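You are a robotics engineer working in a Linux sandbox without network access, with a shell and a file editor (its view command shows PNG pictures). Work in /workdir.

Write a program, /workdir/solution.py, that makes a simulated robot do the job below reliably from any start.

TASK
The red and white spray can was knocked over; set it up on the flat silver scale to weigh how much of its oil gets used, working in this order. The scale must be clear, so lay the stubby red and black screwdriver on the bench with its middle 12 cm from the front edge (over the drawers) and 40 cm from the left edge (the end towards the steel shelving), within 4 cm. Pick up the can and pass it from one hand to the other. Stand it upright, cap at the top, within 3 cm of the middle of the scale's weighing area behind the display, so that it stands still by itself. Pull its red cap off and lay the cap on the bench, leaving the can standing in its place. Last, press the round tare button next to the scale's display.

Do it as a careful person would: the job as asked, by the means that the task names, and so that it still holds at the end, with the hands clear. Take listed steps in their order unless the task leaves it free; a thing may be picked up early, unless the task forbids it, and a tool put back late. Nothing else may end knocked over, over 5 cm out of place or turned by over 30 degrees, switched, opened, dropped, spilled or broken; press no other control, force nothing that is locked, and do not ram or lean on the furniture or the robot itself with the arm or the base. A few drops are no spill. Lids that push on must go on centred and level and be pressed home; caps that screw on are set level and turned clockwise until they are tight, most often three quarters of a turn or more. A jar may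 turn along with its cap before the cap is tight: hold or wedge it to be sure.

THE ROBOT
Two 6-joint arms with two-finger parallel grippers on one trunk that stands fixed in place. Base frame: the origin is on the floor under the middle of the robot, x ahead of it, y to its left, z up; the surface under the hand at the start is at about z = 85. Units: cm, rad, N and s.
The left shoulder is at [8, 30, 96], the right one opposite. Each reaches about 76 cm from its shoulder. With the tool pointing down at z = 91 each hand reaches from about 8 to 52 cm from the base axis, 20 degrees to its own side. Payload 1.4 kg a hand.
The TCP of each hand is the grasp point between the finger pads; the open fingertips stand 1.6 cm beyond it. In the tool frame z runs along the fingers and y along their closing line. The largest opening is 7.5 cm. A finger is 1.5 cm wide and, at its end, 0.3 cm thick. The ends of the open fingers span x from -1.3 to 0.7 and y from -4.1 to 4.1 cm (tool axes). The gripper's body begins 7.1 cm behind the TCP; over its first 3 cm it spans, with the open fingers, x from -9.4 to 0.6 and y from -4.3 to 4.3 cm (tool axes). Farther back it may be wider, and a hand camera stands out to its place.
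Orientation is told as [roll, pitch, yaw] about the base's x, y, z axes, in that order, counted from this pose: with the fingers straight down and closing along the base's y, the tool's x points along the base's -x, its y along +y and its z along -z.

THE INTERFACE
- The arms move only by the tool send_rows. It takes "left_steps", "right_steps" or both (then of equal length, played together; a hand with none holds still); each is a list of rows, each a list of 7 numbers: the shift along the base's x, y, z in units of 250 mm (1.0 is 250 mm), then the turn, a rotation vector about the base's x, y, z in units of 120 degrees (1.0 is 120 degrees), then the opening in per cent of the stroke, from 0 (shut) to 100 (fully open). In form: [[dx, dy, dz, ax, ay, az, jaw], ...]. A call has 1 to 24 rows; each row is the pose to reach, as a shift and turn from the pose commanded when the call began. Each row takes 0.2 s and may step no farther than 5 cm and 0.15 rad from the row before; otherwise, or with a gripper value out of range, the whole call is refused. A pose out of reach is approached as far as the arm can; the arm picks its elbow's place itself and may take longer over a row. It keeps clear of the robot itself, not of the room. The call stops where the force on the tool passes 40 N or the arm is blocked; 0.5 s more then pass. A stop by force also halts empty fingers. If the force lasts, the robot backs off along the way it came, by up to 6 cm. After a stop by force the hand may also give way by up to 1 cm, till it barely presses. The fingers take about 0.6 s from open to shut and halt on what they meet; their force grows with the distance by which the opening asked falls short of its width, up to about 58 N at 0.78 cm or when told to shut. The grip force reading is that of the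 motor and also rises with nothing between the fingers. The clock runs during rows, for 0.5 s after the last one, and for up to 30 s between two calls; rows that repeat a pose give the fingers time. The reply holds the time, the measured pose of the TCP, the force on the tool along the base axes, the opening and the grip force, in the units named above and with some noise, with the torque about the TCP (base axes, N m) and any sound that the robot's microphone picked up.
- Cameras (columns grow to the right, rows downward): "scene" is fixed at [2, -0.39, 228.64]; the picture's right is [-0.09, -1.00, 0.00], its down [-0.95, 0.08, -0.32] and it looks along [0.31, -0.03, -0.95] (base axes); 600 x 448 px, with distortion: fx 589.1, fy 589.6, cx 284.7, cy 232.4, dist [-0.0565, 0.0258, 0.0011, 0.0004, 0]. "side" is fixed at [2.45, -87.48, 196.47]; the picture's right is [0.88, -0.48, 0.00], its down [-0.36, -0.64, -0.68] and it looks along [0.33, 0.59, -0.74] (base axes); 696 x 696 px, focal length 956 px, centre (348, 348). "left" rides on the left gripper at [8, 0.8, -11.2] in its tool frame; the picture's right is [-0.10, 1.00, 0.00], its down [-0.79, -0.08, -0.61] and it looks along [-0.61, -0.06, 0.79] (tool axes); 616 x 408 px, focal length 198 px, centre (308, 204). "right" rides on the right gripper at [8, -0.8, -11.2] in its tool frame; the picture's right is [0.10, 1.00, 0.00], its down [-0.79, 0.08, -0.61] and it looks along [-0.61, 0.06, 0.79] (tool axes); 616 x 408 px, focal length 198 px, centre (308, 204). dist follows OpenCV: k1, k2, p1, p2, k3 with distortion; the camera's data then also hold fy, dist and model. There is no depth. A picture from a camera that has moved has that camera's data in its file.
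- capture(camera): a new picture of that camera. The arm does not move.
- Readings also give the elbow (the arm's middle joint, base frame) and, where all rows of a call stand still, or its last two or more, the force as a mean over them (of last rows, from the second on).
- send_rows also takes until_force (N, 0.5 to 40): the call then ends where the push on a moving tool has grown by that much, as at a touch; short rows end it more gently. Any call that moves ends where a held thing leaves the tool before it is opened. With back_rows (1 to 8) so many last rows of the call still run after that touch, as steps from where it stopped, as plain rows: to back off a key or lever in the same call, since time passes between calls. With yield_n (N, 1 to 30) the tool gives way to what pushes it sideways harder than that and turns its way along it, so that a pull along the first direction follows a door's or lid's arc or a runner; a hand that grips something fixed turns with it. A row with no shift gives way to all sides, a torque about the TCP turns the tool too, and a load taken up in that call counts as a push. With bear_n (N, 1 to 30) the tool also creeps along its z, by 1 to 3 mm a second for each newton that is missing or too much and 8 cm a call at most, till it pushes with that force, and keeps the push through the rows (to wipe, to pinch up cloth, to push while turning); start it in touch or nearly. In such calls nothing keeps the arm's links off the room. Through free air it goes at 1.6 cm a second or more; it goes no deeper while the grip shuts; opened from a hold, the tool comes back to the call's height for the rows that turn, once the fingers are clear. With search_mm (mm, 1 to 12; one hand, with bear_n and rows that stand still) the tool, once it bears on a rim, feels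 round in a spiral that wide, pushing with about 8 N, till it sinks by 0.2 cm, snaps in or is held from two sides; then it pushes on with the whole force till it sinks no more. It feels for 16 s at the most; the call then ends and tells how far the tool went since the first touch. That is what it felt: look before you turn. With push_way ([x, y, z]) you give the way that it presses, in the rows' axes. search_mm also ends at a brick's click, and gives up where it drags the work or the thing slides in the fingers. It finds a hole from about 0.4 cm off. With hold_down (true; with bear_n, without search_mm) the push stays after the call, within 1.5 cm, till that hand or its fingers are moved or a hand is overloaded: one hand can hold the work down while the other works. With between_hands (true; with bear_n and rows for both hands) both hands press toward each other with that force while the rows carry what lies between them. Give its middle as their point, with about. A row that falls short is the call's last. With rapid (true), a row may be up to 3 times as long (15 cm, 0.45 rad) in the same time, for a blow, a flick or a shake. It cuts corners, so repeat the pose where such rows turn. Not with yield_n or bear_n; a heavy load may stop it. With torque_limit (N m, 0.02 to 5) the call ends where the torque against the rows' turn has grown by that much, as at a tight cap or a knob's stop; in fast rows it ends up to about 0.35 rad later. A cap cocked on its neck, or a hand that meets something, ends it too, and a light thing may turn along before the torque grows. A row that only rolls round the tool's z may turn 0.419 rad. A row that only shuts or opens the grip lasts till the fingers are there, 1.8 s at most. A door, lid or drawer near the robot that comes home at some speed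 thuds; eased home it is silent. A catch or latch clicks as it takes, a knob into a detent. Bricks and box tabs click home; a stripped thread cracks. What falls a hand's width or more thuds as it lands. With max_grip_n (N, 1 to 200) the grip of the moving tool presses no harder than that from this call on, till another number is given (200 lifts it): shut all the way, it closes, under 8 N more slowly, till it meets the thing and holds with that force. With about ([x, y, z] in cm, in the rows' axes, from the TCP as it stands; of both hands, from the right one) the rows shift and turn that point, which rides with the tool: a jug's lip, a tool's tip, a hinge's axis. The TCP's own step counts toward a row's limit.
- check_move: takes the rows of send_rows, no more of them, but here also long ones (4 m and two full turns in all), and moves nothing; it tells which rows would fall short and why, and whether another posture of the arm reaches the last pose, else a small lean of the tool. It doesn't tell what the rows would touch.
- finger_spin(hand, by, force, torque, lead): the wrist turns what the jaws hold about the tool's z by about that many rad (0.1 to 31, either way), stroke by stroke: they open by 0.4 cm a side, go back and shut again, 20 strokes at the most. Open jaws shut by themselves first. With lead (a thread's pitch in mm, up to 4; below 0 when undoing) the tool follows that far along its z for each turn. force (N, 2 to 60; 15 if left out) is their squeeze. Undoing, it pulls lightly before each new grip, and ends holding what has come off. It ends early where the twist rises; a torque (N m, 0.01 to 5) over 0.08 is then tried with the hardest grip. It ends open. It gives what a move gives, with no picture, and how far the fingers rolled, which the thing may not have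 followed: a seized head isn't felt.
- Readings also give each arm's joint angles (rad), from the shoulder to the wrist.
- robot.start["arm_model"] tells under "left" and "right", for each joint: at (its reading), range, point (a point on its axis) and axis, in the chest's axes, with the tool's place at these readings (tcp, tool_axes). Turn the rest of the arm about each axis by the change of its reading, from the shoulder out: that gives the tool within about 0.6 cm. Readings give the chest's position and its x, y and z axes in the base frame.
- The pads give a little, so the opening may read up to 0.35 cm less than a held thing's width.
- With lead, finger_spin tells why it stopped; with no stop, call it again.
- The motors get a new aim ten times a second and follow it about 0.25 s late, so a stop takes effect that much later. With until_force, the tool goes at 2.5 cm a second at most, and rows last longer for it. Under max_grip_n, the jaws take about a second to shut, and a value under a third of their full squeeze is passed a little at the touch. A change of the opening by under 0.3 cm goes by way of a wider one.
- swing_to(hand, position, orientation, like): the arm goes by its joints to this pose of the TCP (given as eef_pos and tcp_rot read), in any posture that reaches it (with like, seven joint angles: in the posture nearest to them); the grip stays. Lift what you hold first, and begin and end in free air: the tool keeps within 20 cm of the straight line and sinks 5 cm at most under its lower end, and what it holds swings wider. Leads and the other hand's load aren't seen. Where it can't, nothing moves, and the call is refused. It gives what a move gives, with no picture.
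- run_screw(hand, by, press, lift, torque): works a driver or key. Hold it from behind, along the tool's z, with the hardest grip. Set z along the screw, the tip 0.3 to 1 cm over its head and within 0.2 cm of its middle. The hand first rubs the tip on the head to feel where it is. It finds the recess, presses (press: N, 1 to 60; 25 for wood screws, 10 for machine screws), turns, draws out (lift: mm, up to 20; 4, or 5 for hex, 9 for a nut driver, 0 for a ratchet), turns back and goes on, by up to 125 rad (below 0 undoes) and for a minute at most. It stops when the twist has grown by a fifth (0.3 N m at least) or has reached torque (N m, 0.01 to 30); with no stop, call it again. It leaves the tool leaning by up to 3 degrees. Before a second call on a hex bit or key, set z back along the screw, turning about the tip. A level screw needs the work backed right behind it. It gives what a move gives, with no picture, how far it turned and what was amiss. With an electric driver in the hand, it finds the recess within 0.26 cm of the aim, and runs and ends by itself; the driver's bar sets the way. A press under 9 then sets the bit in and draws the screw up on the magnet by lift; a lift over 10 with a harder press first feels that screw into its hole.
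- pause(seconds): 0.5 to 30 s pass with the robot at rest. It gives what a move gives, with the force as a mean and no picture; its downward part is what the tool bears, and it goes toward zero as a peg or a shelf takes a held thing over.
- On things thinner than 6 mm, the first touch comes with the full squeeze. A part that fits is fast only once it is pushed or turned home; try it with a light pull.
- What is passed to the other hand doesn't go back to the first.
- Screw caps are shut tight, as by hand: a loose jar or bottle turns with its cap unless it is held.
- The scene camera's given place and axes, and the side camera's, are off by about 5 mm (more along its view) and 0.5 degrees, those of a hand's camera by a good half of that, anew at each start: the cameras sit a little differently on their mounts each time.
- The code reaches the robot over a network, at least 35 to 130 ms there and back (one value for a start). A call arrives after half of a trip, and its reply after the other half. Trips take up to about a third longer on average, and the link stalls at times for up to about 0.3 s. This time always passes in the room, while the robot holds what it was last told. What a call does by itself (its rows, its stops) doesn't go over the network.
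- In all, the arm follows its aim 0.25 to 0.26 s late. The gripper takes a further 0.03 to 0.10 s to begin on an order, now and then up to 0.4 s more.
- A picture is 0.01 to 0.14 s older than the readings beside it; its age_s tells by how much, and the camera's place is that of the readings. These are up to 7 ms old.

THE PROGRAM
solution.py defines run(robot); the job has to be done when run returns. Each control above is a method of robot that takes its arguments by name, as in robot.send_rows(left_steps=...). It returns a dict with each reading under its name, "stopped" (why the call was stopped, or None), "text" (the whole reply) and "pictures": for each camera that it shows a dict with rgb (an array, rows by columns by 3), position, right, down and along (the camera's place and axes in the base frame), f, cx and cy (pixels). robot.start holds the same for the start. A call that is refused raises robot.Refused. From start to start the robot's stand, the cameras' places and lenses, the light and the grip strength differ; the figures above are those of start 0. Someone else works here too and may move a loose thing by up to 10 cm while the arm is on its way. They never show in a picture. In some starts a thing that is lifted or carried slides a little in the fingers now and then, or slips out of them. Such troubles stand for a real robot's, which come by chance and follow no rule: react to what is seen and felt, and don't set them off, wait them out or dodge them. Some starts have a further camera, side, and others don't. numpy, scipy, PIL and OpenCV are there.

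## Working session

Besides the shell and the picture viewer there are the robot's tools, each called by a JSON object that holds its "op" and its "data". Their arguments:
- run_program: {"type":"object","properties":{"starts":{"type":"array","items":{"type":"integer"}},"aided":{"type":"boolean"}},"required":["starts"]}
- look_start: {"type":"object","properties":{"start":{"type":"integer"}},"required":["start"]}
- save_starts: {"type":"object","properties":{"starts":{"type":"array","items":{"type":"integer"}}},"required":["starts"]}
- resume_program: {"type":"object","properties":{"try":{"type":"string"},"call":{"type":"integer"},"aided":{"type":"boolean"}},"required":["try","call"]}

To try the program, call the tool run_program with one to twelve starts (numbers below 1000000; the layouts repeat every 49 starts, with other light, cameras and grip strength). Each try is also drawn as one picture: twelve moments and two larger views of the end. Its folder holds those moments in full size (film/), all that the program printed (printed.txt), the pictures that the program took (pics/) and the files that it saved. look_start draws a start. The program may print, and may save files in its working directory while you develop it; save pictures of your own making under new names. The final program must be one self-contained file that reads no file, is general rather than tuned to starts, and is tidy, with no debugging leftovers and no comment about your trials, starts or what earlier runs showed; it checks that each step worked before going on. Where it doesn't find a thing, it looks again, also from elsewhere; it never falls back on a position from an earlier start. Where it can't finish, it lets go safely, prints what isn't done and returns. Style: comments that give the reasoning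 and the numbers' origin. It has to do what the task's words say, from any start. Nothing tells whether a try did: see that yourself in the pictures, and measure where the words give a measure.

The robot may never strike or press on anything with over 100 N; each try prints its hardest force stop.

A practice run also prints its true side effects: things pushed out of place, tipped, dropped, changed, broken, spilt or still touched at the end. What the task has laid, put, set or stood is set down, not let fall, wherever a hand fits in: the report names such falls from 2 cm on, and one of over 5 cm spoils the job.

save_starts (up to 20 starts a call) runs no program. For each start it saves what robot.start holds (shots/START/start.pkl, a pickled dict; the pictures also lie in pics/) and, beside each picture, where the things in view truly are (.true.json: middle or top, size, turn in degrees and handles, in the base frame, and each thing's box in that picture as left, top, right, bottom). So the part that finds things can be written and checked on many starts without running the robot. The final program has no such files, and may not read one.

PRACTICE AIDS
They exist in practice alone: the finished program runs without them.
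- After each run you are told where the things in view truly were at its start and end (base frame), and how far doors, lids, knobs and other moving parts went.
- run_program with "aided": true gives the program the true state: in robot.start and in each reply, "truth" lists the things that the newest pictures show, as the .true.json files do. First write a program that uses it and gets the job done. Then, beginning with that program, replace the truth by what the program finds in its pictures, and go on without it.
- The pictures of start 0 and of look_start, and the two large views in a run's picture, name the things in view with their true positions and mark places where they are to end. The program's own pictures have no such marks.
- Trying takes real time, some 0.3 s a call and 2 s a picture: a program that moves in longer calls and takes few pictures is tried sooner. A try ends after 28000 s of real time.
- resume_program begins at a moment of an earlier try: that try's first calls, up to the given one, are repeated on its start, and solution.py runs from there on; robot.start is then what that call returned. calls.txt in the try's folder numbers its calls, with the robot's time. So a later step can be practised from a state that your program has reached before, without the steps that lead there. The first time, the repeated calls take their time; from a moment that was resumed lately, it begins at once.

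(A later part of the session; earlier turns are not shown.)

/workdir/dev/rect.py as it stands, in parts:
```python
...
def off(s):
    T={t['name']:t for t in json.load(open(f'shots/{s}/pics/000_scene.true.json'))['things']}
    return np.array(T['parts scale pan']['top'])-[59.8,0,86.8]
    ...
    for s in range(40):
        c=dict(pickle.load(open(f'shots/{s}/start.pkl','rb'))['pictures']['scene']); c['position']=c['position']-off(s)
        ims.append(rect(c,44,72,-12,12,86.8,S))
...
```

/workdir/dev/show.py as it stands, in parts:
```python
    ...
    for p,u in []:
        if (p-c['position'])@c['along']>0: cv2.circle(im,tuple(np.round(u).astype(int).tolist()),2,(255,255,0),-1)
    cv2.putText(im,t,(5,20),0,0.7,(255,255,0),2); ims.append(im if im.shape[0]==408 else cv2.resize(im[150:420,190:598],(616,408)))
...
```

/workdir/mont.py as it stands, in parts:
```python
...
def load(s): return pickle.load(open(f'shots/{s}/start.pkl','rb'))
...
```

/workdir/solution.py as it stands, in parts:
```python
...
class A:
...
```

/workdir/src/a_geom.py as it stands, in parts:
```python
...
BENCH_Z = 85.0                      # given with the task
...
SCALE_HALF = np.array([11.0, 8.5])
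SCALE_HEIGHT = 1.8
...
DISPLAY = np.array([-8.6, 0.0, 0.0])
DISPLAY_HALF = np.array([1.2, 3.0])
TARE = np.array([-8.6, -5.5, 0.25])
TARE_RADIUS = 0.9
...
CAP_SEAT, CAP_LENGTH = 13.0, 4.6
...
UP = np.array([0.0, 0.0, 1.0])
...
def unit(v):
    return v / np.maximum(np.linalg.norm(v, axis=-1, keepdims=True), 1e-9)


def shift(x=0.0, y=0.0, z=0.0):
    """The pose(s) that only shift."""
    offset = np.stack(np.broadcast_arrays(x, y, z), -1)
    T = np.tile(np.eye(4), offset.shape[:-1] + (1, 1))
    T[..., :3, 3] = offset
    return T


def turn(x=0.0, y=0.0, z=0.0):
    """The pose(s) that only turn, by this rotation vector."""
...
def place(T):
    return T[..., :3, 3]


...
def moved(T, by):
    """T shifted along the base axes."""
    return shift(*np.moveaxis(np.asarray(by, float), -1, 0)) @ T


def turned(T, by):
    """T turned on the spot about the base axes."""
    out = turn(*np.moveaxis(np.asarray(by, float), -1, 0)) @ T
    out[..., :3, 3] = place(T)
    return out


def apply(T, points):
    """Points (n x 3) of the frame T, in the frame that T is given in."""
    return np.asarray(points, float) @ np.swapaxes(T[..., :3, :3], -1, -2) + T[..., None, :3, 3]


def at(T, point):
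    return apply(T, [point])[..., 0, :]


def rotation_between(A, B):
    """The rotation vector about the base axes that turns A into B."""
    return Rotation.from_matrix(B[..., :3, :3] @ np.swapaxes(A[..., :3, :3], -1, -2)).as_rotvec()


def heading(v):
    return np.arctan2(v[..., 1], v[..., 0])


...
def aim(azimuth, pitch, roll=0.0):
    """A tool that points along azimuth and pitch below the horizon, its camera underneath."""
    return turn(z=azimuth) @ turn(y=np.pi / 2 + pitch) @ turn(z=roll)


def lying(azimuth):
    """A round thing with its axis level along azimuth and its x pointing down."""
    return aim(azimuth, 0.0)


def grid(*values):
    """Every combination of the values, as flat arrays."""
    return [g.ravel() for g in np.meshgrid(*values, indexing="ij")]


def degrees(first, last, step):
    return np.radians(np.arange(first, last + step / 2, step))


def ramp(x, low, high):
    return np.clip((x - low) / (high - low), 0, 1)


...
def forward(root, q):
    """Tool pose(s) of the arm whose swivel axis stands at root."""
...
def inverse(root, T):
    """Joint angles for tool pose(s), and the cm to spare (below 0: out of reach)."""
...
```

View /workdir/v/a.png

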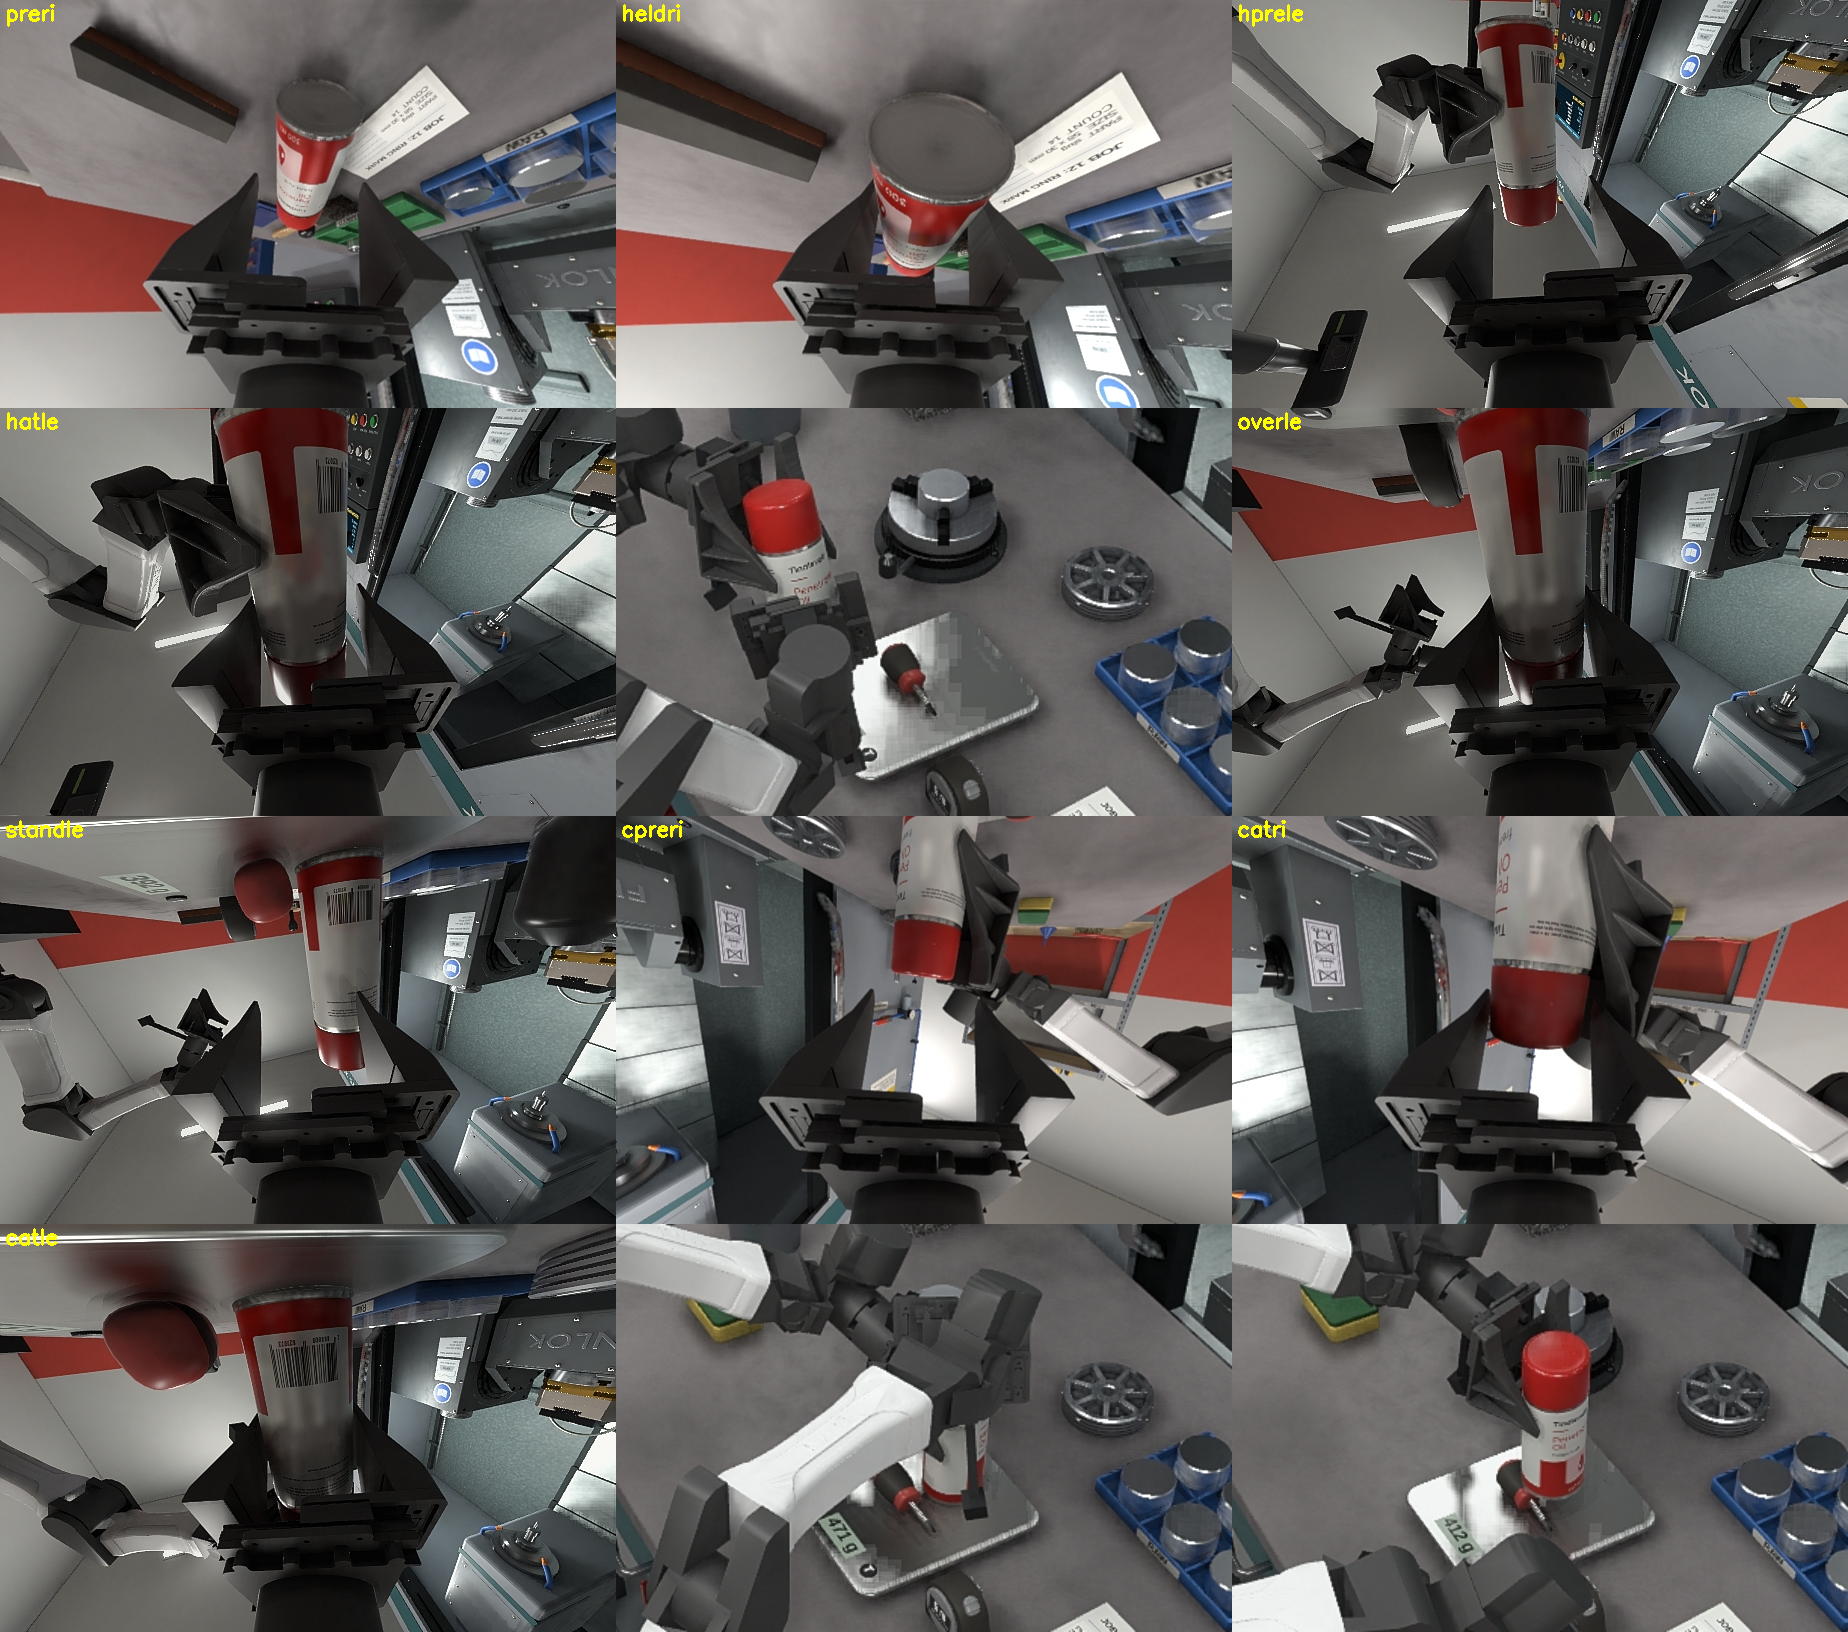

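```bash
cd /workdir; cat > dev/e5.py <<'E'
import pickle
DOWN=turn(y=np.pi)
def rd(l,h):
    r=l[h+'_tcp_rot']; return shift(*l[h+'_eef_pos'])@turn(z=r[2])@turn(y=r[1])@turn(x=r[0])@DOWN
def run(robot):
    H=('left','right'); root={'left':(6,30),'right':(6,-30)}; log=[]
    C={h:rd(robot.start,h) for h in H}; rng=np.random.default_rng(1)
    log.append(('start',dict(C),{k:v for k,v in robot.start.items() if k not in('pictures','truth')}))
    def go(Q,n,hold,tag):
        kw={}
        for h in H:
            q0=inverse(root[h],C[h])[0]; t=np.minimum(np.arange(1,n+hold+1),n)[:,None]/n
            P=forward(root[h],q0+t*(Q[h]-q0))
            kw[h+'_steps']=np.c_[(place(P)-place(C[h]))/25,rotation_between(C[h],P)/np.radians(120),np.full(len(P),100)].tolist(); C[h]=P[-1]
        l=robot.send_rows(**kw); log.append((tag,dict(C),{k:v for k,v in l.items() if k not in('pictures','truth')}))
    go({h:inverse(root[h],moved(C[h],[2,0,11]))[0] for h in H},6,1,'big')
    for pos,az,p in (([50,22,104],-20,50),([55,16,108],-60,15),([38,30,104],0,50)):
        B={h:inverse(root[h],moved(aim(np.radians(az*s),np.radians(p)),np.array(pos)*[1,s,1]))[0] for h,s in zip(H,(1,-1))}
        go(B,20,1,'big'); go(B,1,2,'still')
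        for i in range(14):
            Q={h:B[h]+rng.uniform(-.06,.06,6) for h in H}
            go(Q,4,i%2,'rand%d'%(i%2))
            if i<4: go(Q,1,2,'still')
        for i in range(6):
            Q={h:Q[h]+rng.uniform(-.012,.012,6) for h in H}
            go(Q,1,0,'small')
    pickle.dump(log,open('log.pkl','wb'))
E
cat src/a_geom.py dev/e5.py > solution.py
cat > dev/sysid.py <<'E'
exec(open('src/a_geom.py').read()); exec(open('dev/e5.py').read())
import sys,glob
np.set_printoptions(precision=2,suppress=True,linewidth=200)
def jac(root,q):
    T=forward(root,q); P=forward(root,q+1e-5*np.eye(6)); return np.c_[(place(P)-place(T))/100,rotation_between(T,P)]/1e-5
for d in sorted(glob.glob(sys.argv[1])):
  log=pickle.load(open(d+'/log.pkl','rb'))
  for h,root in(('left',(6,30)),('right',(6,-30))):
    qc=np.array([inverse(root,c[h])[0] for _,c,l in log]); q=np.array([inverse(root,rd(l,h))[0] for _,c,l in log]); tag=np.array([t for t,_,_ in log])
    tau=np.array([jac(root,qq)@np.r_[l[h+'_wrist_force'],l[h+'_torque']] for qq,(_,_,l) in zip(q,log)])
    e=np.degrees(qc-q); dq=np.degrees(np.diff(q,axis=0,prepend=q[:1])); out=[]
    for j in range(6):
        m=abs(dq[:,j])>.7; A=np.c_[np.sign(dq[m,j]),np.ones(m.sum())]; x=np.linalg.lstsq(A,e[m,j])[0]
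        k=np.polyfit(np.radians(e[:,j]),-tau[:,j],1)
        ms=(abs(dq[:,j])>.12)&(tag=='small')
        out.append([x[0],x[1],(A@x-e[m,j]).std(),k[0],np.degrees(k[1]/k[0]),np.degrees((np.polyval(k,np.radians(e[:,j]))+tau[:,j]).std()/k[0]),abs(dq[tag=='still',j]).mean(),np.mean((e[ms,j]-x[1])*np.sign(dq[ms,j])) if ms.any() else 0])
    out=np.array(out).T; print(d,h)
    for n,o in zip('lag bias res k k0 kres creep smalllag'.split(),out): print('   ',n,o)
E
```

```text
(no output)
```

{"op": "run_program", "data": {"starts": [0,11], "aided": true}}

```text
start 0: the program ran to its end; ended at 110 s after 79 calls; force stops 0; side effects: none; picture: runs/007_start0/film.png
truly, at the start (base frame, cm): stubby screwdriver middle [57.8, 0.0, 88.4], turned -90.0 degrees; loading bench top [63.5, -2.5, 85.0], turned -90.0 degrees; penetrating oil can middle [59.4, -32.6, 88.3], turned -150.0 degrees; parts scale pan top [59.8, 0.0, 86.8], turned -90.0 degrees; parts scale tare button middle [49.4, -5.5, 86.9], slid to -0.0 (shut 0.0, open 0.2); oilstone middle [46.2, -33.2, 86.2], turned -1.0 degrees; sponge middle [55.0, 40.0, 86.6]; tool drawer middle [50.1, 26.0, 72.1], slid to 0.0 (shut 0.0, open 38.0); clamp drawer middle [50.1, -31.0, 72.1], slid to 0.0 (shut 0.0, open 38.0); tape measure middle [54.0, -15.0, 88.3], turned -90.0 degrees; chuck lever middle [63.9, 15.1, 89.6], turned to 90.3 degrees (shut 0.0, open 100.0); aluminium offcut middle [66.0, 48.9, 85.8], turned -90.0 degrees; left chuck jaw middle [71.8, 24.8, 91.1], slid to 0.79 (shut 0.0, open 1.0); aluminium offcut middle [64.2, 52.0, 86.1], turned -90.0 degrees; scrap tin middle [66.0, 51.0, 88.0], turned -90.0 degrees; lid middle [62.9, -38.9, 88.3], turned -150.0 degrees
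truly, at the end (base frame, cm): stubby screwdriver middle [57.8, 0.0, 88.4], turned -90.0 degrees; loading bench top [63.5, -2.5, 85.0], turned -90.0 degrees; penetrating oil can middle [59.4, -32.6, 88.3], turned -150.0 degrees; parts scale pan top [59.8, 0.0, 86.8], turned -90.0 degrees; parts scale tare button middle [49.4, -5.5, 86.9], slid to -0.0 (shut 0.0, open 0.2); oilstone middle [46.2, -33.2, 86.2], turned -1.0 degrees; tape measure middle [54.0, -15.0, 88.3], turned -90.0 degrees; sponge middle [55.0, 40.0, 86.6]; lid middle [62.9, -38.9, 88.3], turned -150.0 degrees; chuck lever middle [63.9, 15.1, 89.6], turned to 90.3 degrees (shut 0.0, open 100.0); job card middle [65.5, -26.0, 85.1], turned -86.0 degrees; clamp drawer middle [50.1, -31.0, 72.1], slid to 0.0 (shut 0.0, open 38.0); inspection stamp middle [66.0, -41.5, 88.5], turned -148.0 degrees; tool drawer middle [50.1, 26.0, 72.1], slid to 0.0 (shut 0.0, open 38.0); left chuck jaw middle [71.8, 24.8, 91.1], slid to 0.79 (shut 0.0, open 1.0); ink pad middle [62.5, -51.0, 85.6], turned -93.0 degrees
truly, parts that move: parts scale tare button slides from 0 (shut) to 2 (open) mm: -0 at the start, -0 to -0 on the way, -0 at the end; tool drawer slides from 0 (shut) to 380 (open) mm: 0 at the start, 0 to 0 on the way, 0 at the end; clamp drawer slides from 0 (shut) to 380 (open) mm: 0 at the start, 0 to 0 on the way, 0 at the end; chuck lever turns from 0 (shut) to 100 (open) degrees: 90.3 at the start, 90.3 to 90.3 on the way, 90.3 at the end; left chuck jaw slides from 0 (shut) to 10 (open) mm: 7.9 at the start, 7.9 to 7.9 on the way, 7.9 at the end; right chuck jaw slides from 0 (shut) to 10 (open) mm: 7.9 at the start, 7.9 to 7.9 on the way, 7.9 at the end; rear chuck jaw slides from 0 (shut) to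 10 (open) mm: 7.9 at the start, 7.9 to 7.9 on the way, 7.9 at the end

start 11: the program ran to its end; ended at 110 s after 79 calls; force stops 0; side effects: none; picture: runs/007_start11/film.png
truly, at the start (base frame, cm): stubby screwdriver middle [62.8, -5.0, 88.4], turned -90.0 degrees; loading bench top [68.5, -7.5, 85.0], turned -90.0 degrees; penetrating oil can middle [64.4, -37.6, 88.3], turned -150.0 degrees; parts scale pan top [64.8, -5.0, 86.8], turned -90.0 degrees; parts scale tare button middle [54.4, -10.5, 86.9], slid to -0.0 (shut 0.0, open 0.2); oilstone middle [51.2, -38.2, 86.2], turned -1.0 degrees; sponge middle [60.0, 35.0, 86.6]; tape measure middle [59.0, -20.0, 88.3], turned -90.0 degrees; clamp drawer middle [55.1, -36.0, 72.1], slid to 0.0 (shut 0.0, open 38.0); tool drawer middle [55.1, 21.0, 72.1], slid to 0.0 (shut 0.0, open 38.0); job card middle [70.5, -31.0, 85.1], turned -86.0 degrees; lid middle [67.9, -43.9, 88.3], turned -150.0 degrees; aluminium offcut middle [69.2, 47.0, 86.1], turned -90.0 degrees; aluminium offcut middle [71.0, 43.9, 85.8], turned -90.0 degrees; parts scale middle [63.0, -5.0, 85.9], turned -90.0 degrees; scrap tin middle [71.0, 46.0, 88.0], turned -90.0 degrees
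truly, at the end (base frame, cm): stubby screwdriver middle [62.8, -5.0, 88.4], turned -90.0 degrees; loading bench top [68.5, -7.5, 85.0], turned -90.0 degrees; penetrating oil can middle [64.4, -37.6, 88.3], turned -150.0 degrees; parts scale pan top [64.8, -5.0, 86.8], turned -90.0 degrees; parts scale tare button middle [54.4, -10.5, 86.9], slid to -0.0 (shut 0.0, open 0.2); oilstone middle [51.2, -38.2, 86.2], turned -1.0 degrees; tape measure middle [59.0, -20.0, 88.3], turned -90.0 degrees; sponge middle [60.0, 35.0, 86.6]; tool drawer middle [55.1, 21.0, 72.1], slid to 0.0 (shut 0.0, open 38.0); clamp drawer middle [55.1, -36.0, 72.1], slid to 0.0 (shut 0.0, open 38.0); lid middle [67.9, -43.9, 88.3], turned -150.0 degrees; job card middle [70.5, -31.0, 85.1], turned -86.0 degrees; chuck lever middle [68.9, 10.1, 89.6], turned to 90.3 degrees (shut 0.0, open 100.0); parts scale middle [63.0, -5.0, 85.9], turned -90.0 degrees; aluminium offcut middle [69.2, 47.0, 86.1], turned -90.0 degrees; aluminium offcut middle [71.0, 43.9, 85.8], turned -90.0 degrees
truly, parts that move: parts scale tare button slides from 0 (shut) to 2 (open) mm: -0 at the start, -0 to -0 on the way, -0 at the end; clamp drawer slides from 0 (shut) to 380 (open) mm: 0 at the start, 0 to 0 on the way, 0 at the end; tool drawer slides from 0 (shut) to 380 (open) mm: 0 at the start, 0 to 0 on the way, 0 at the end; chuck lever turns from 0 (shut) to 100 (open) degrees: 90.3 at the start, 90.3 to 90.3 on the way, 90.3 at the end; left chuck jaw slides from 0 (shut) to 10 (open) mm: 7.9 at the start, 7.9 to 7.9 on the way, 7.9 at the end; right chuck jaw slides from 0 (shut) to 10 (open) mm: 7.9 at the start, 7.9 to 7.9 on the way, 7.9 at the end; rear chuck jaw slides from 0 (shut) to 10 (open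) mm: 7.9 at the start, 7.9 to 7.9 on the way, 7.9 at the end
```

```bash
cd /workdir; python3 dev/sysid.py 'runs/007*'
```

```text
runs/007_start0 left
    lag [0.19 0.61 0.48 0.27 0.37 0.28]
    bias [ 0.02 -0.04 -0.12 -0.   -0.01 -0.03]
    res [0.09 0.19 0.27 0.36 0.18 0.2 ]
    k [79.57 18.31 81.97  6.67 -0.14  1.38]
    k0 [-0.   -0.35 -0.06 -1.01  6.68  0.56]
    kres [   0.29    1.78    0.67    6.32 -101.63    4.16]
    creep [0.03 0.05 0.07 0.08 0.06 0.05]
    smalllag [ 0.16  0.37  0.   -0.1   0.2   0.13]
runs/007_start0 right
    lag [0.26 0.49 0.39 0.34 0.31 0.32]
    bias [ 0.06  0.06 -0.14  0.03 -0.01  0.04]
    res [0.09 0.21 0.2  0.27 0.17 0.16]
    k [64.84  9.52 92.42  1.76 -4.33  5.09]
    k0 [-0.07 -0.17  0.13  0.04 -0.25 -0.17]
    kres [ 0.4   2.9   0.48 20.35 -3.35  1.11]
    creep [0.02 0.02 0.06 0.07 0.04 0.03]
    smalllag [0.2  0.42 0.24 0.14 0.1  0.12]
runs/007_start11 left
    lag [0.18 0.61 0.38 0.3  0.3  0.32]
    bias [ 0.04 -0.07 -0.1   0.    0.02 -0.03]
    res [0.09 0.19 0.22 0.36 0.17 0.15]
    k [53.9  18.87 96.75 -3.32  5.89  1.82]
    k0 [-0.01 -0.08  0.05 -0.84 -0.07  0.13]
    kres [  0.46   1.6    0.46 -10.81   2.54   2.74]
    creep [0.02 0.03 0.05 0.04 0.04 0.03]
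    smalllag [0.1  0.48 0.09 0.06 0.18 0.17]
runs/007_start11 right
    lag [0.18 0.54 0.39 0.3  0.29 0.31]
    bias [-0.03 -0.04 -0.04 -0.13 -0.11 -0.07]
    res [0.11 0.21 0.17 0.35 0.18 0.17]
    k [ 48.23  12.79  91.48 -18.63  -0.05   0.33]
    k0 [ -0.13  -0.53  -0.11   0.42 -66.02  -5.24]
    kres [   0.52    2.57    0.54   -2.14 -297.29   16.11]
    creep [0.01 0.02 0.04 0.05 0.03 0.03]
    smalllag [0.15 0.44 0.22 0.11 0.07 0.16]
```

```bash
cd /workdir; cat > src/b_vision.py <<'E'

# ------------------------------------------------------------------------------------ vision

class View:
    """A picture, its camera's pose, and the colour cues that the models are rated by."""

    def __init__(self, picture):
        self.rgb = np.asarray(picture["rgb"], np.uint8)
        self.focal = np.array([picture["f"], picture.get("fy", picture["f"])])
        # The given centre counts from the picture's corner, array indices from a pixel's middle.
        self.centre = np.array([picture["cx"], picture["cy"]]) - 0.5
        self.dist = picture.get("dist")
        self.pose = shift(*picture["position"])
        self.pose[:3, :3] = Rotation.from_matrix(
            np.array([picture[k] for k in ("right", "down", "along")]).T).as_matrix()
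        self.clear = np.ones(self.rgb.shape[:2], np.float32)    # 0 where the own hand hides it

        # Ratios of colours, so that exposure and shade matter little; the 12 grey levels that
        # are added keep the grain of dark parts from counting.
        r, g, b = cv2.split(cv2.GaussianBlur(self.rgb.astype(np.float32), (0, 0), 0.6) + 12)
        redness = (r - np.maximum(g, b)) / r
        light = np.log((r + g + b) / 3)
        self.tone = np.dstack([light, 1.5 * np.log(r / g), 1.5 * np.log(b / g)])
        red = ramp(redness, 0.2, 0.45)
        lit = ramp(light - np.median(light), -0.75, -0.25)
        self.kinds = np.dstack([red, (1 - red) * lit, (1 - red) * (1 - lit), np.ones_like(red)])

    def project(self, points):
        local = ((points - place(self.pose)) @ self.pose[:3, :3]).astype(np.float32)
        depth = np.maximum(local[..., 2], 0.05)
        x, y = local[..., 0] / depth, local[..., 1] / depth
        if self.dist is not None:
            k1, k2, p1, p2, k3 = map(float, self.dist)
            r2 = x * x + y * y
            gain = 1 + r2 * (k1 + r2 * (k2 + r2 * k3))
            x, y = (x * gain + 2 * p1 * x * y + p2 * (r2 + 2 * x * x),
                    y * gain + 2 * p2 * x * y + p1 * (r2 + 2 * y * y))
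        return (np.stack([x, y], -1) * self.focal + self.centre).astype(np.float32)

    def rays(self, pixels):
        """Directions through pixels in the camera's frame, without regard to distortion."""
        return np.concatenate([(pixels - self.centre) / self.focal,
                               np.ones(pixels.shape[:-1] + (1,))], -1)

    def hide(self, points):
        """Leave out what lies behind the hull of these points."""
        cv2.fillConvexPoly(self.clear, cv2.convexHull(self.project(points).round().astype(int)), 0)

    def edges(self, points, beyond):
        """How marked (0 to 1) an edge is at points, across the way to beyond; and the pixels
        just inside of it."""
        pixels = self.project(points)
        step = 1.1 * unit(self.project(beyond) - pixels)
        jump = np.linalg.norm(read(self.tone, pixels + step) - read(self.tone, pixels - step),
                              axis=-1)
        return jump / (jump + 0.3), pixels - 1.6 * step


def read(image, pixels, border=cv2.BORDER_REPLICATE):
    """The image's values at an n x m array of pixels."""
    return cv2.remap(image, np.ascontiguousarray(pixels, np.float32), None, cv2.INTER_LINEAR,
                     borderMode=border)


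def in_sight(view, pixels):
    return read(view.clear, pixels, cv2.BORDER_CONSTANT)


def plane(frame, low, high, step):
    """A grid of points in the xy plane of a frame."""
    x, y = np.meshgrid(np.arange(low[0], high[0], step), np.arange(low[1], high[1], step),
                       indexing="ij")
    return place(frame) + x[..., None] * axis(frame, 0) + y[..., None] * axis(frame, 1)


class Model:
    """A thing's look. probe() tells, for each pose and each of many spots, how well the picture
    agrees there (0 to 1), and that spot's weight, which is 0 where it is out of sight."""

    middle = np.zeros(3)

    def rate(self, view, poses):
        """Agreement for many poses; a spot out of sight counts as a poor match."""
        scores = []
        for chunk in np.array_split(poses, len(poses) // 1500 + 1):
            agree, weight = self.probe(view, chunk)
            scores.append(0.3 + ((agree - 0.3) * weight).sum(1))
        return np.concatenate(scores)

    def fit(self, view, guess, spread):
        """The pose near guess that agrees best, and the agreement of what is in sight of it.

        spread is how far off guess may be along and about its own axes, in cm and degrees. The
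        search draws poses, keeps the best tenth and draws again round those."""
        spread = np.r_[spread[:3], np.radians(spread[3:])]
        pivot = shift(*self.middle)

        def poses(steps):
            steps = (steps * spread).T
            return guess @ pivot @ shift(*steps[:3]) @ turn(*steps[3:]) @ np.linalg.inv(pivot)

        random = np.random.default_rng(0)
        mean, cover = np.zeros(6), np.eye(6)
        best = np.zeros((1, 6))
        for count in [1200, 600, 400] + [240] * 15:
            steps = np.vstack([mean, best[:5], random.multivariate_normal(mean, cover, count)])
            steps[:, spread == 0] = 0
            agree, weight = self.probe(view, poses(steps))
            if count < 400:     # the same spots for all, else the fit is drawn into full sight
                weight = weight[:1]
            score = ((agree - 0.3) * weight).sum(1) - 0.002 * (steps ** 2).sum(1)
            best = steps[np.argsort(-score)[:24]]
            mean = best.mean(0)
            cover = 0.4 * cover + 0.6 * np.cov(best.T)
        pose = poses(np.array([mean, best[0]]))
        agree, weight = self.probe(view, pose)
        score = (agree * weight).sum(1) / np.maximum(weight.sum(1), 0.4)
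        chosen = int(score[1] > score[0] + 0.02)
        return pose[chosen], score[chosen]

    def search(self, view, poses, spread):
        """Fit the few best of many rough poses; the winner and its agreement."""
        found, top = None, 0.0
        scores = self.rate(view, poses) if len(poses) else np.zeros(0)
        for _ in range(3):
            if not len(poses):
                break
            first = poses[scores.argmax()]
            pose = self.fit(view, first, spread)[0]
            score = self.rate(view, pose[None])[0]
            if score > top:
                found, top = pose, score
            other = ((np.linalg.norm(place(poses) - place(first), axis=1) > 2.5)
                     & (scores > top - 0.2))
            poses, scores = poses[other], scores[other]
        return found, top


RED, PALE, DARK, ANY = range(4)


class Round(Model):
    """A thing turned about its z, of bands (height, radius, height, radius, colour, weight)."""

    ACROSS = np.linspace(-0.8, 0.8, 7)      # shares of the half that faces the camera

    def __init__(self, bands, passing):
        self.passing = passing
        self.length = bands[-1][2]
        self.radius = max(band[1] for band in bands)
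        self.middle = np.array([0, 0, self.length / 2])
        rings, seams = [], []
        for i, (h0, r0, h1, r1, kind, weight) in enumerate(bands):
            slope = (r1 - r0) / (h1 - h0)
            count = int(np.clip(2 * np.hypot(h1 - h0, r1 - r0), 2, 6))
            for t in (np.arange(count) + 0.5) / count:
                rings.append((h0 + t * (h1 - h0), r0 + t * (r1 - r0), slope, kind, weight / count))
            # Where a red band ends, there is an edge round the thing.
            for h, r, way in ((h0, r0, -1), (h1, r1, 1)):
                goes_on = 0 <= i + way < len(bands) and bands[i + way][4] == RED
                if kind == RED and not goes_on and abs(slope) < 0.5:
                    seams.append((h, r, slope, way, 0.25))
        self.rings, self.seams = np.array(rings).T, np.array(seams).T

    def surface(self, view, poses, rings, across):
        """Points spread over the side of each ring that faces the camera (across = 1 is the
        outline), the normals there, and the cosine of the half angle that is in sight."""
        h, r, slope = rings[:3, :, None]
        eye = at(np.linalg.inv(poses), place(view.pose))[:, None, None]
        cosine = (r + slope * (eye[..., 2] - h)) / (np.hypot(eye[..., 0], eye[..., 1]) + 1e-6)
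        angle = heading(eye) + across * np.arccos(np.clip(cosine, -1, 1))
        c, s, one = np.cos(angle), np.sin(angle), np.ones_like(angle)
        flat = (len(poses), -1, 3)
        return (np.stack([r * c, r * s, h * one], -1).reshape(flat),
                unit(np.stack([c, s, -slope * one], -1)).reshape(flat),
                (cosine * one).reshape(flat[:2]))

    def probe(self, view, poses):
        def match(pixels, kinds):
            return read(view.kinds, pixels)[:, np.arange(len(kinds)), kinds.astype(int)]

        kind, weight = self.rings[3:]
        n = len(self.ACROSS)
        parts = []      # agreement, full weight, in sight

        points, _, cosine = self.surface(view, poses, self.rings, self.ACROSS)
        pixels = view.project(apply(poses, points))
        parts.append((match(pixels, kind.repeat(n)),
                      (weight * (kind != ANY)).repeat(n) / n * (cosine < 1), pixels))

        points, normals, cosine = self.surface(view, poses, self.rings, np.array([-1, 1]))
        beyond = apply(poses, points + 0.6 * normals)
        marked, inside = view.edges(apply(poses, points), beyond)
        outline = weight.repeat(2) / 2 * (abs(cosine) < 1)
        parts.append((marked * (0.3 + 0.7 * match(inside, kind.repeat(2))), 1.5 * outline, inside))
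        pixels = view.project(beyond)       # the red must not go on outside
        parts.append((0.6 - 0.6 * read(view.kinds, pixels)[..., RED], 0.5 * outline, pixels))

        points, _, cosine = self.surface(view, poses, self.seams, self.ACROSS)
        beyond = points + 0.1 * self.seams[3].repeat(n)[:, None] * UP
        marked, inside = view.edges(apply(poses, points), apply(poses, beyond))
        parts.append((marked * read(view.kinds, inside)[..., RED],
                      self.seams[4].repeat(n) / n * (cosine < 1), inside))

        agree, weight, pixels = (np.concatenate(column, 1) for column in zip(*parts))
        return agree, weight / (weight.sum(1, keepdims=True) + 1e-9) * in_sight(view, pixels)


# The label's lower half is red in front and mostly white behind, so its colour is left open.
CAP_BANDS = [(0.0, 3.3, 4.1, 3.2, RED, 1.0), (4.1, 3.2, 4.5, 2.85, RED, 0.2),
             (4.5, 2.85, CAP_LENGTH, 0.5, RED, 0.2)]
CAN = Round([(0.4, 3.28, 1.7, 3.28, RED, 0.7), (1.7, 3.28, 6.2, 3.28, ANY, 0.5),
             (6.2, 3.28, 12.6, 3.28, PALE, 0.7)]
            + [(h0 + CAP_SEAT, r0, h1 + CAP_SEAT, *rest) for h0, r0, h1, *rest in CAP_BANDS], 0.55)
CAP = Round(CAP_BANDS, 0.55)
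HANDLE = Round([(0.0, 0.3, 0.15, 1.1, RED, 0.2), (0.15, 1.1, 0.55, 1.6, RED, 0.3),
                (0.55, 1.6, 1.1, 1.72, RED, 0.3), (1.1, 1.72, 2.8, 1.72, DARK, 0.7),
                (2.8, 1.72, 3.9, 1.4, DARK, 0.4), (3.9, 1.4, 5.2, 1.3, RED, 0.6)], 0.55)


def rectangle(centre, half, margin, count):
    """Points along a rectangle's sides, and the outward directions."""
    t = np.linspace(-1, 1, count)[:, None]
    points, normals = [], []
    for i, sign in zip(*grid([0, 1], [-1, 1])):
        out, along = sign * np.eye(3)[i], np.eye(3)[1 - i]
        points.append(centre + half[i] * out + t * (half[1 - i] - margin) * along)
        normals.append(np.tile(out, (count, 1)))
    return np.vstack(points), np.vstack(normals)


def circle(count):
    return axis(turn(z=np.arange(count) * 2 * np.pi / count), 0)


class Scale(Model):
    """The top mirrors the room, so only edges and local contrasts count: the outline, the
    greenish display and the dark button."""

    passing = 0.5

    def probe(self, view, poses):
        rim, rim_out = rectangle(np.zeros(3), SCALE_HALF - 0.05, 2.0, 12)   # round corners
        display, display_out = rectangle(DISPLAY, DISPLAY_HALF, 0.3, 6)
        ring = circle(12)
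        parts = []
        for points, out, weight in ((rim, rim_out, 0.4), (display, display_out, 0.2),
                                    (TARE + TARE_RADIUS * ring, ring, 0.1)):
            parts.append((*view.edges(apply(poses, points), apply(poses, points + 0.1 * out)),
                          weight))
        # The button is darker, and the display less red and blue, than what is round them.
        for inner, outer, cue, weight in (
                (TARE + 0.6 * ring, TARE + 1.5 * ring, [2.0, 0, 0], 0.15),
                (display - 0.35 * display_out, display + 0.6 * display_out, [0, 6.0, 6.0], 0.15)):
            pixels = view.project(apply(poses, inner))
            contrast = read(view.tone, view.project(apply(poses, outer))) - read(view.tone, pixels)
            parts.append((np.tanh(contrast @ np.float32(cue)), pixels, weight))
        return (np.hstack([agree for agree, _, _ in parts]),
                np.hstack([in_sight(view, pixels) * weight / pixels.shape[1]
                           for _, pixels, weight in parts]))


SCALE = Scale()


def find_scale(view, around, reach):
    """Try the scale all ways round each dark spot that could be its button."""
    step = 0.25
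    points = plane(shift(*around[:2], BENCH_Z + SCALE_HEIGHT + TARE[2]), -reach, reach, step)
    pixels = view.project(points)
    light = read(view.tone, pixels)[..., 0]
    disc = cv2.getStructuringElement(cv2.MORPH_ELLIPSE, (11, 11))       # just over the button
    spot = cv2.GaussianBlur(cv2.morphologyEx(light, cv2.MORPH_BLACKHAT, disc), (0, 0), 2.5)
    spot *= (spot == cv2.dilate(spot, disc)) * in_sight(view, pixels)
    buttons = points.reshape(-1, 3)[np.argsort(-spot.ravel())[:80]]
    which, yaw = grid(np.arange(len(buttons)), degrees(0, 357, 3))
    poses = moved(turn(z=yaw) @ shift(*-TARE), buttons[which])
    return SCALE.search(view, poses, (0.4, 0.4, 0, 0, 0, 2))


def red_places(view, around, reach, height, step):
    """Places on a level grid at that height which look red."""
    points = plane(shift(*around[:2], height), -reach, reach, step)
    pixels = view.project(points)
    places = points[read(view.kinds, pixels)[..., RED] * in_sight(view, pixels) > 0.5]
    nearest = np.argsort(np.linalg.norm(places[:, :2] - around[:2], axis=1))
    return places[nearest[:500]]


def lying_poses(places, red_height):
    """Poses of a lying thing, all ways round, that put its red part at one of the places."""
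    which, yaw = grid(np.arange(len(places)), degrees(0, 350, 10))
    return moved(lying(yaw) @ shift(z=-red_height), places[which])


def room_lines(view):
    """The picture's straight edges, as rays through their middles and one end, and their
    lengths in pixels."""
    grey = cv2.cvtColor(view.rgb, cv2.COLOR_RGB2GRAY)
    found = cv2.createLineSegmentDetector().detect(np.uint8(255 * (grey / 255) ** 0.7))[0]
    if found is None:
        return np.zeros((0, 3)), np.zeros((0, 3)), np.zeros(0)
    ends = found.reshape(-1, 2, 2)
    length = np.linalg.norm(ends[:, 0] - ends[:, 1], axis=1)
    off_hand = read(cv2.erode(view.clear, np.ones((15, 15))), ends).min(1) > 0.5
    keep = (length > 14) & off_hand
    return view.rays(ends[keep].mean(1)), view.rays(ends[keep, 0]), length[keep]


def level_by_room(view, room, spread):
    """The turn about the base axes that the camera's pose lacks, or None if it can't be told.

    Most straight edges in a workshop are plumb or run along the bench's sides (the axes of
    room), so they must point at one of three vanishing points."""
    middle, end, length = room_lines(view)
    if len(length) < 15:
        return None

    def misses(turns):      # pixels by which each edge's end misses each vanishing direction
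        ways = room[:3, :3].T @ (turn(*turns.T) @ view.pose)[:, :3, :3]
        lines = np.cross(middle[None, :, None], ways[:, None])
        return (abs((lines * end[:, None]).sum(-1)) * view.focal[0]
                / (np.linalg.norm(lines[..., :2], axis=-1) + 1e-9))

    tries = np.random.default_rng(0).normal(size=(1000, 3))
    support = (length * np.exp(-0.5 * (misses(tries * spread).min(2)
                                       / (0.008 * length + 0.2)) ** 2)).sum(1)
    best = tries[support.argmax()]
    for tolerance in (0.8, 0.3):
        best = least_squares(lambda x: np.r_[misses(x[None] * spread)[0].min(1), 0.05 * x], best,
                             loss="arctan", f_scale=tolerance).x
    # Two directions with several edges each are needed to pin down all three angles.
    counts = np.sort((misses(best[None] * spread)[0] < 0.3).sum(0))
    return best * spread if counts[1] >= 5 else None

E
cat > dev/common.py <<'E'
import pickle,json,sys,time,glob
np.set_printoptions(precision=2,suppress=True,linewidth=200)
def shot(s): return pickle.load(open(f'shots/{s}/start.pkl','rb'))
def off(s):
    T={t['name']:t for t in json.load(open(f'shots/{s}/pics/000_scene.true.json'))['things']}
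    return np.array(T['parts scale pan']['top'])-[59.8,0,86.8]
def overlay(view,model,T,text='',size=300):
    if isinstance(model,Round):
        P=np.vstack([apply(T,model.surface(view,T[None],r,a)[0][0]) for r,a in((model.rings,np.array([-1,1])),(model.seams,model.ACROSS))])
    else: P=apply(T,np.vstack([rectangle(np.zeros(3),SCALE_HALF,2,12)[0],rectangle(DISPLAY,DISPLAY_HALF,.3,6)[0],TARE+.9*circle(12)]))
    u=view.project(P); v=np.clip(u,0,view.rgb.shape[1::-1]); c=(v.min(0)+v.max(0))/2; k=size/(np.ptp(v,axis=0).max()*1.25+10)
    M=np.array([[k,0,size/2-k*c[0]],[0,k,size/2-k*c[1]]])
    im=cv2.warpAffine(np.uint8(255*(view.rgb/255)**.75),M,(size,size),flags=cv2.INTER_CUBIC)
    for p in np.clip(u*k+M[:,2],-999,999): cv2.circle(im,(int(p[0]*16),int(p[1]*16)),20,(0,255,0),-1,cv2.LINE_AA,4)
    cv2.putText(im,text,(3,14),0,.5,(255,255,0),1,cv2.LINE_AA); return im
def sheet(ims,n=6,name='v/a.png'):
    ims=list(ims)+[0*ims[0]]*(-len(ims)%n)
    cv2.imwrite(name,np.vstack([np.hstack(ims[i:i+n]) for i in range(0,len(ims),n)])[:,:,::-1])
E
cat > dev/t1.py <<'E'
exec(open('src/a_geom.py').read()+open('src/b_vision.py').read()+open('dev/common.py').read())
L={l['tag']:l for l in pickle.load(open('runs/006_start0/log.pkl','rb'))}; ims=[]
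rng=np.random.default_rng(1)
for tag in 'preri heldri liftri hprele hatle takenle overle standle rele cpreri catri catle'.split():
    l=L[tag]; v=View(l['pic']); h=l['cam']; r=l['last'][h+'_tcp_rot']; H=shift(*l['last'][h+'_eef_pos'])@turn(z=r[2])@turn(y=r[1])@turn(x=r[0])@turn(y=np.pi)
    w=l['last'][h+'_grip_width']/2
    for s in(1,-1): v.hide(apply(H,np.array([[.7,w,1.6],[-.9,w,1.6],[.7,w+2.9,-4.5],[.7,w+2.9,-6.6],[-9.4,w,-5.5],[-9.4,w+2.9,-6.6]])*[1,s,1]))
    v.hide(apply(H,[[x,y,z] for x in(-9.4,.6) for y in(-4.3,4.3) for z in(-6.5,-12)]))
    t0=time.time(); wv=level_by_room(v,np.eye(4),np.radians([3,3,3])); t1=time.time()
    if wv is not None: v.pose=turned(H,wv)@np.linalg.inv(H)@v.pose
    tr={t['name']:np.array(t.get('centre',0)) for t in l['truth']}; a=unit(tr['lid']-tr['penetrating oil can'])
    T=moved(aim(heading(a),-np.arcsin(a[2])),tr['penetrating oil can']-8.1*a)
    out=[]
    for k in range(3):
        G=T@shift(*rng.normal(0,.8,3))@shift(z=9)@turn(*rng.normal(0,.04,3))@shift(z=-9)
        t2=time.time(); F,sc=CAN.fit(v,G,(1.2,1.2,1.2,4,4,0)); out.append(H[:3,:3].T@(at(F,[0,0,9])-at(T,[0,0,9])))
    print(tag,np.degrees(wv) if wv is not None else None,'%.2f'%sc,*out,'ang %.1f'%np.degrees(np.arccos(axis(F)@a)),'t %.2f %.2f'%(t1-t0,time.time()-t2))
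    ims.append(overlay(v,CAN,F,tag))
L={l['tag']:l for l in pickle.load(open('runs/005_start0/log.pkl','rb'))}
for tag in 'L1 L2 L3 L4 L5 R1'.split():
    v=View(L[tag]['pic']); T=moved(lying(-np.pi/2),[57.8,4.75,88.45]); F,sc=HANDLE.fit(v,T,(.3,1,1,8,2,0)); print(tag,sc,place(F)-place(T),axis(F)); ims.append(overlay(v,HANDLE,F,tag))
sheet(ims)
E
python3 dev/t1.py
```

```text
preri [1.78 0.87 2.17] 0.63 [-0.76  0.1   0.54] [-0.76  0.1   0.54] [-0.76  0.09  0.53] ang 1.8 t 0.09 0.23
heldri [ 1.68  2.24 -0.37] 0.58 [-0.98  0.07  0.31] [-0.78  0.07  0.21] [-0.99  0.07  0.32] ang 2.4 t 0.06 0.23
liftri [1.78 0.34 1.78] 0.57 [-0.79  0.29  0.06] [-0.67  0.3  -0.05] [-0.76  0.3   0.04] ang 0.3 t 0.06 0.23
hprele [ 0.29 -0.77  0.74] 0.66 [-0.23 -0.06  0.74] [-0.23 -0.06  0.74] [-0.23 -0.06  0.74] ang 1.0 t 0.11 0.23
hatle [ 0.43 -0.78 -0.19] 0.51 [-0.29  0.07  0.37] [-0.29  0.07  0.37] [-0.29  0.07  0.37] ang 0.1 t 0.10 0.25
takenle [ 0.61 -0.48  0.2 ] 0.52 [-0.33  0.1   0.38] [-0.33  0.1   0.38] [-0.33  0.1   0.38] ang 0.6 t 0.09 0.24
overle [ 0.78 -0.68  0.88] 0.48 [-0.42 -0.15  0.67] [-0.43 -0.16  0.64] [-0.42 -0.16  0.65] ang 1.0 t 0.08 0.23
standle [ 0.84 -0.61  0.36] 0.61 [-0.45  0.13  0.12] [-0.45  0.13  0.13] [-0.39  0.09  1.03] ang 0.8 t 0.08 0.23
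rele [ 0.74 -0.72  0.59] 0.63 [-0.45  0.    0.37] [-0.45  0.    0.38] [-0.45  0.    0.37] ang 2.2 t 0.09 0.24
cpreri [-0.07 -1.89  1.85] 0.73 [0.31 0.23 0.38] [0.31 0.23 0.38] [0.3  0.23 0.39] ang 1.5 t 0.08 0.23
catri [-0.28 -1.85  1.86] 0.70 [-0.01  0.33  0.28] [-0.01  0.33  0.28] [-0.    0.32  0.27] ang 0.6 t 0.08 0.25
catle [ 0.96 -0.5   0.76] 0.51 [-0.49 -0.37  1.49] [-0.5  -0.37  1.49] [-0.54 -0.4   1.16] ang 1.1 t 0.09 0.24
L1 0.6199459719149895 [ 0.95 -1.14 -0.43] [-0.08 -1.   -0.02]
L2 0.6423577801176128 [ 1.07 -1.1  -0.48] [-0.09 -1.   -0.02]
L3 0.6560610129972788 [ 0.61 -1.06 -0.55] [-0.06 -1.   -0.02]
L4 0.6150457919133316 [ 0.31 -0.68 -0.29] [-0.04 -1.   -0.05]
L5 0.5964273767153233 [ 1.5  -0.69 -0.57] [-0.13 -0.99 -0.04]
R1 0.5309301546060299 [ 0.11 -0.43 -0.06] [-0.11 -0.99 -0.04]
```

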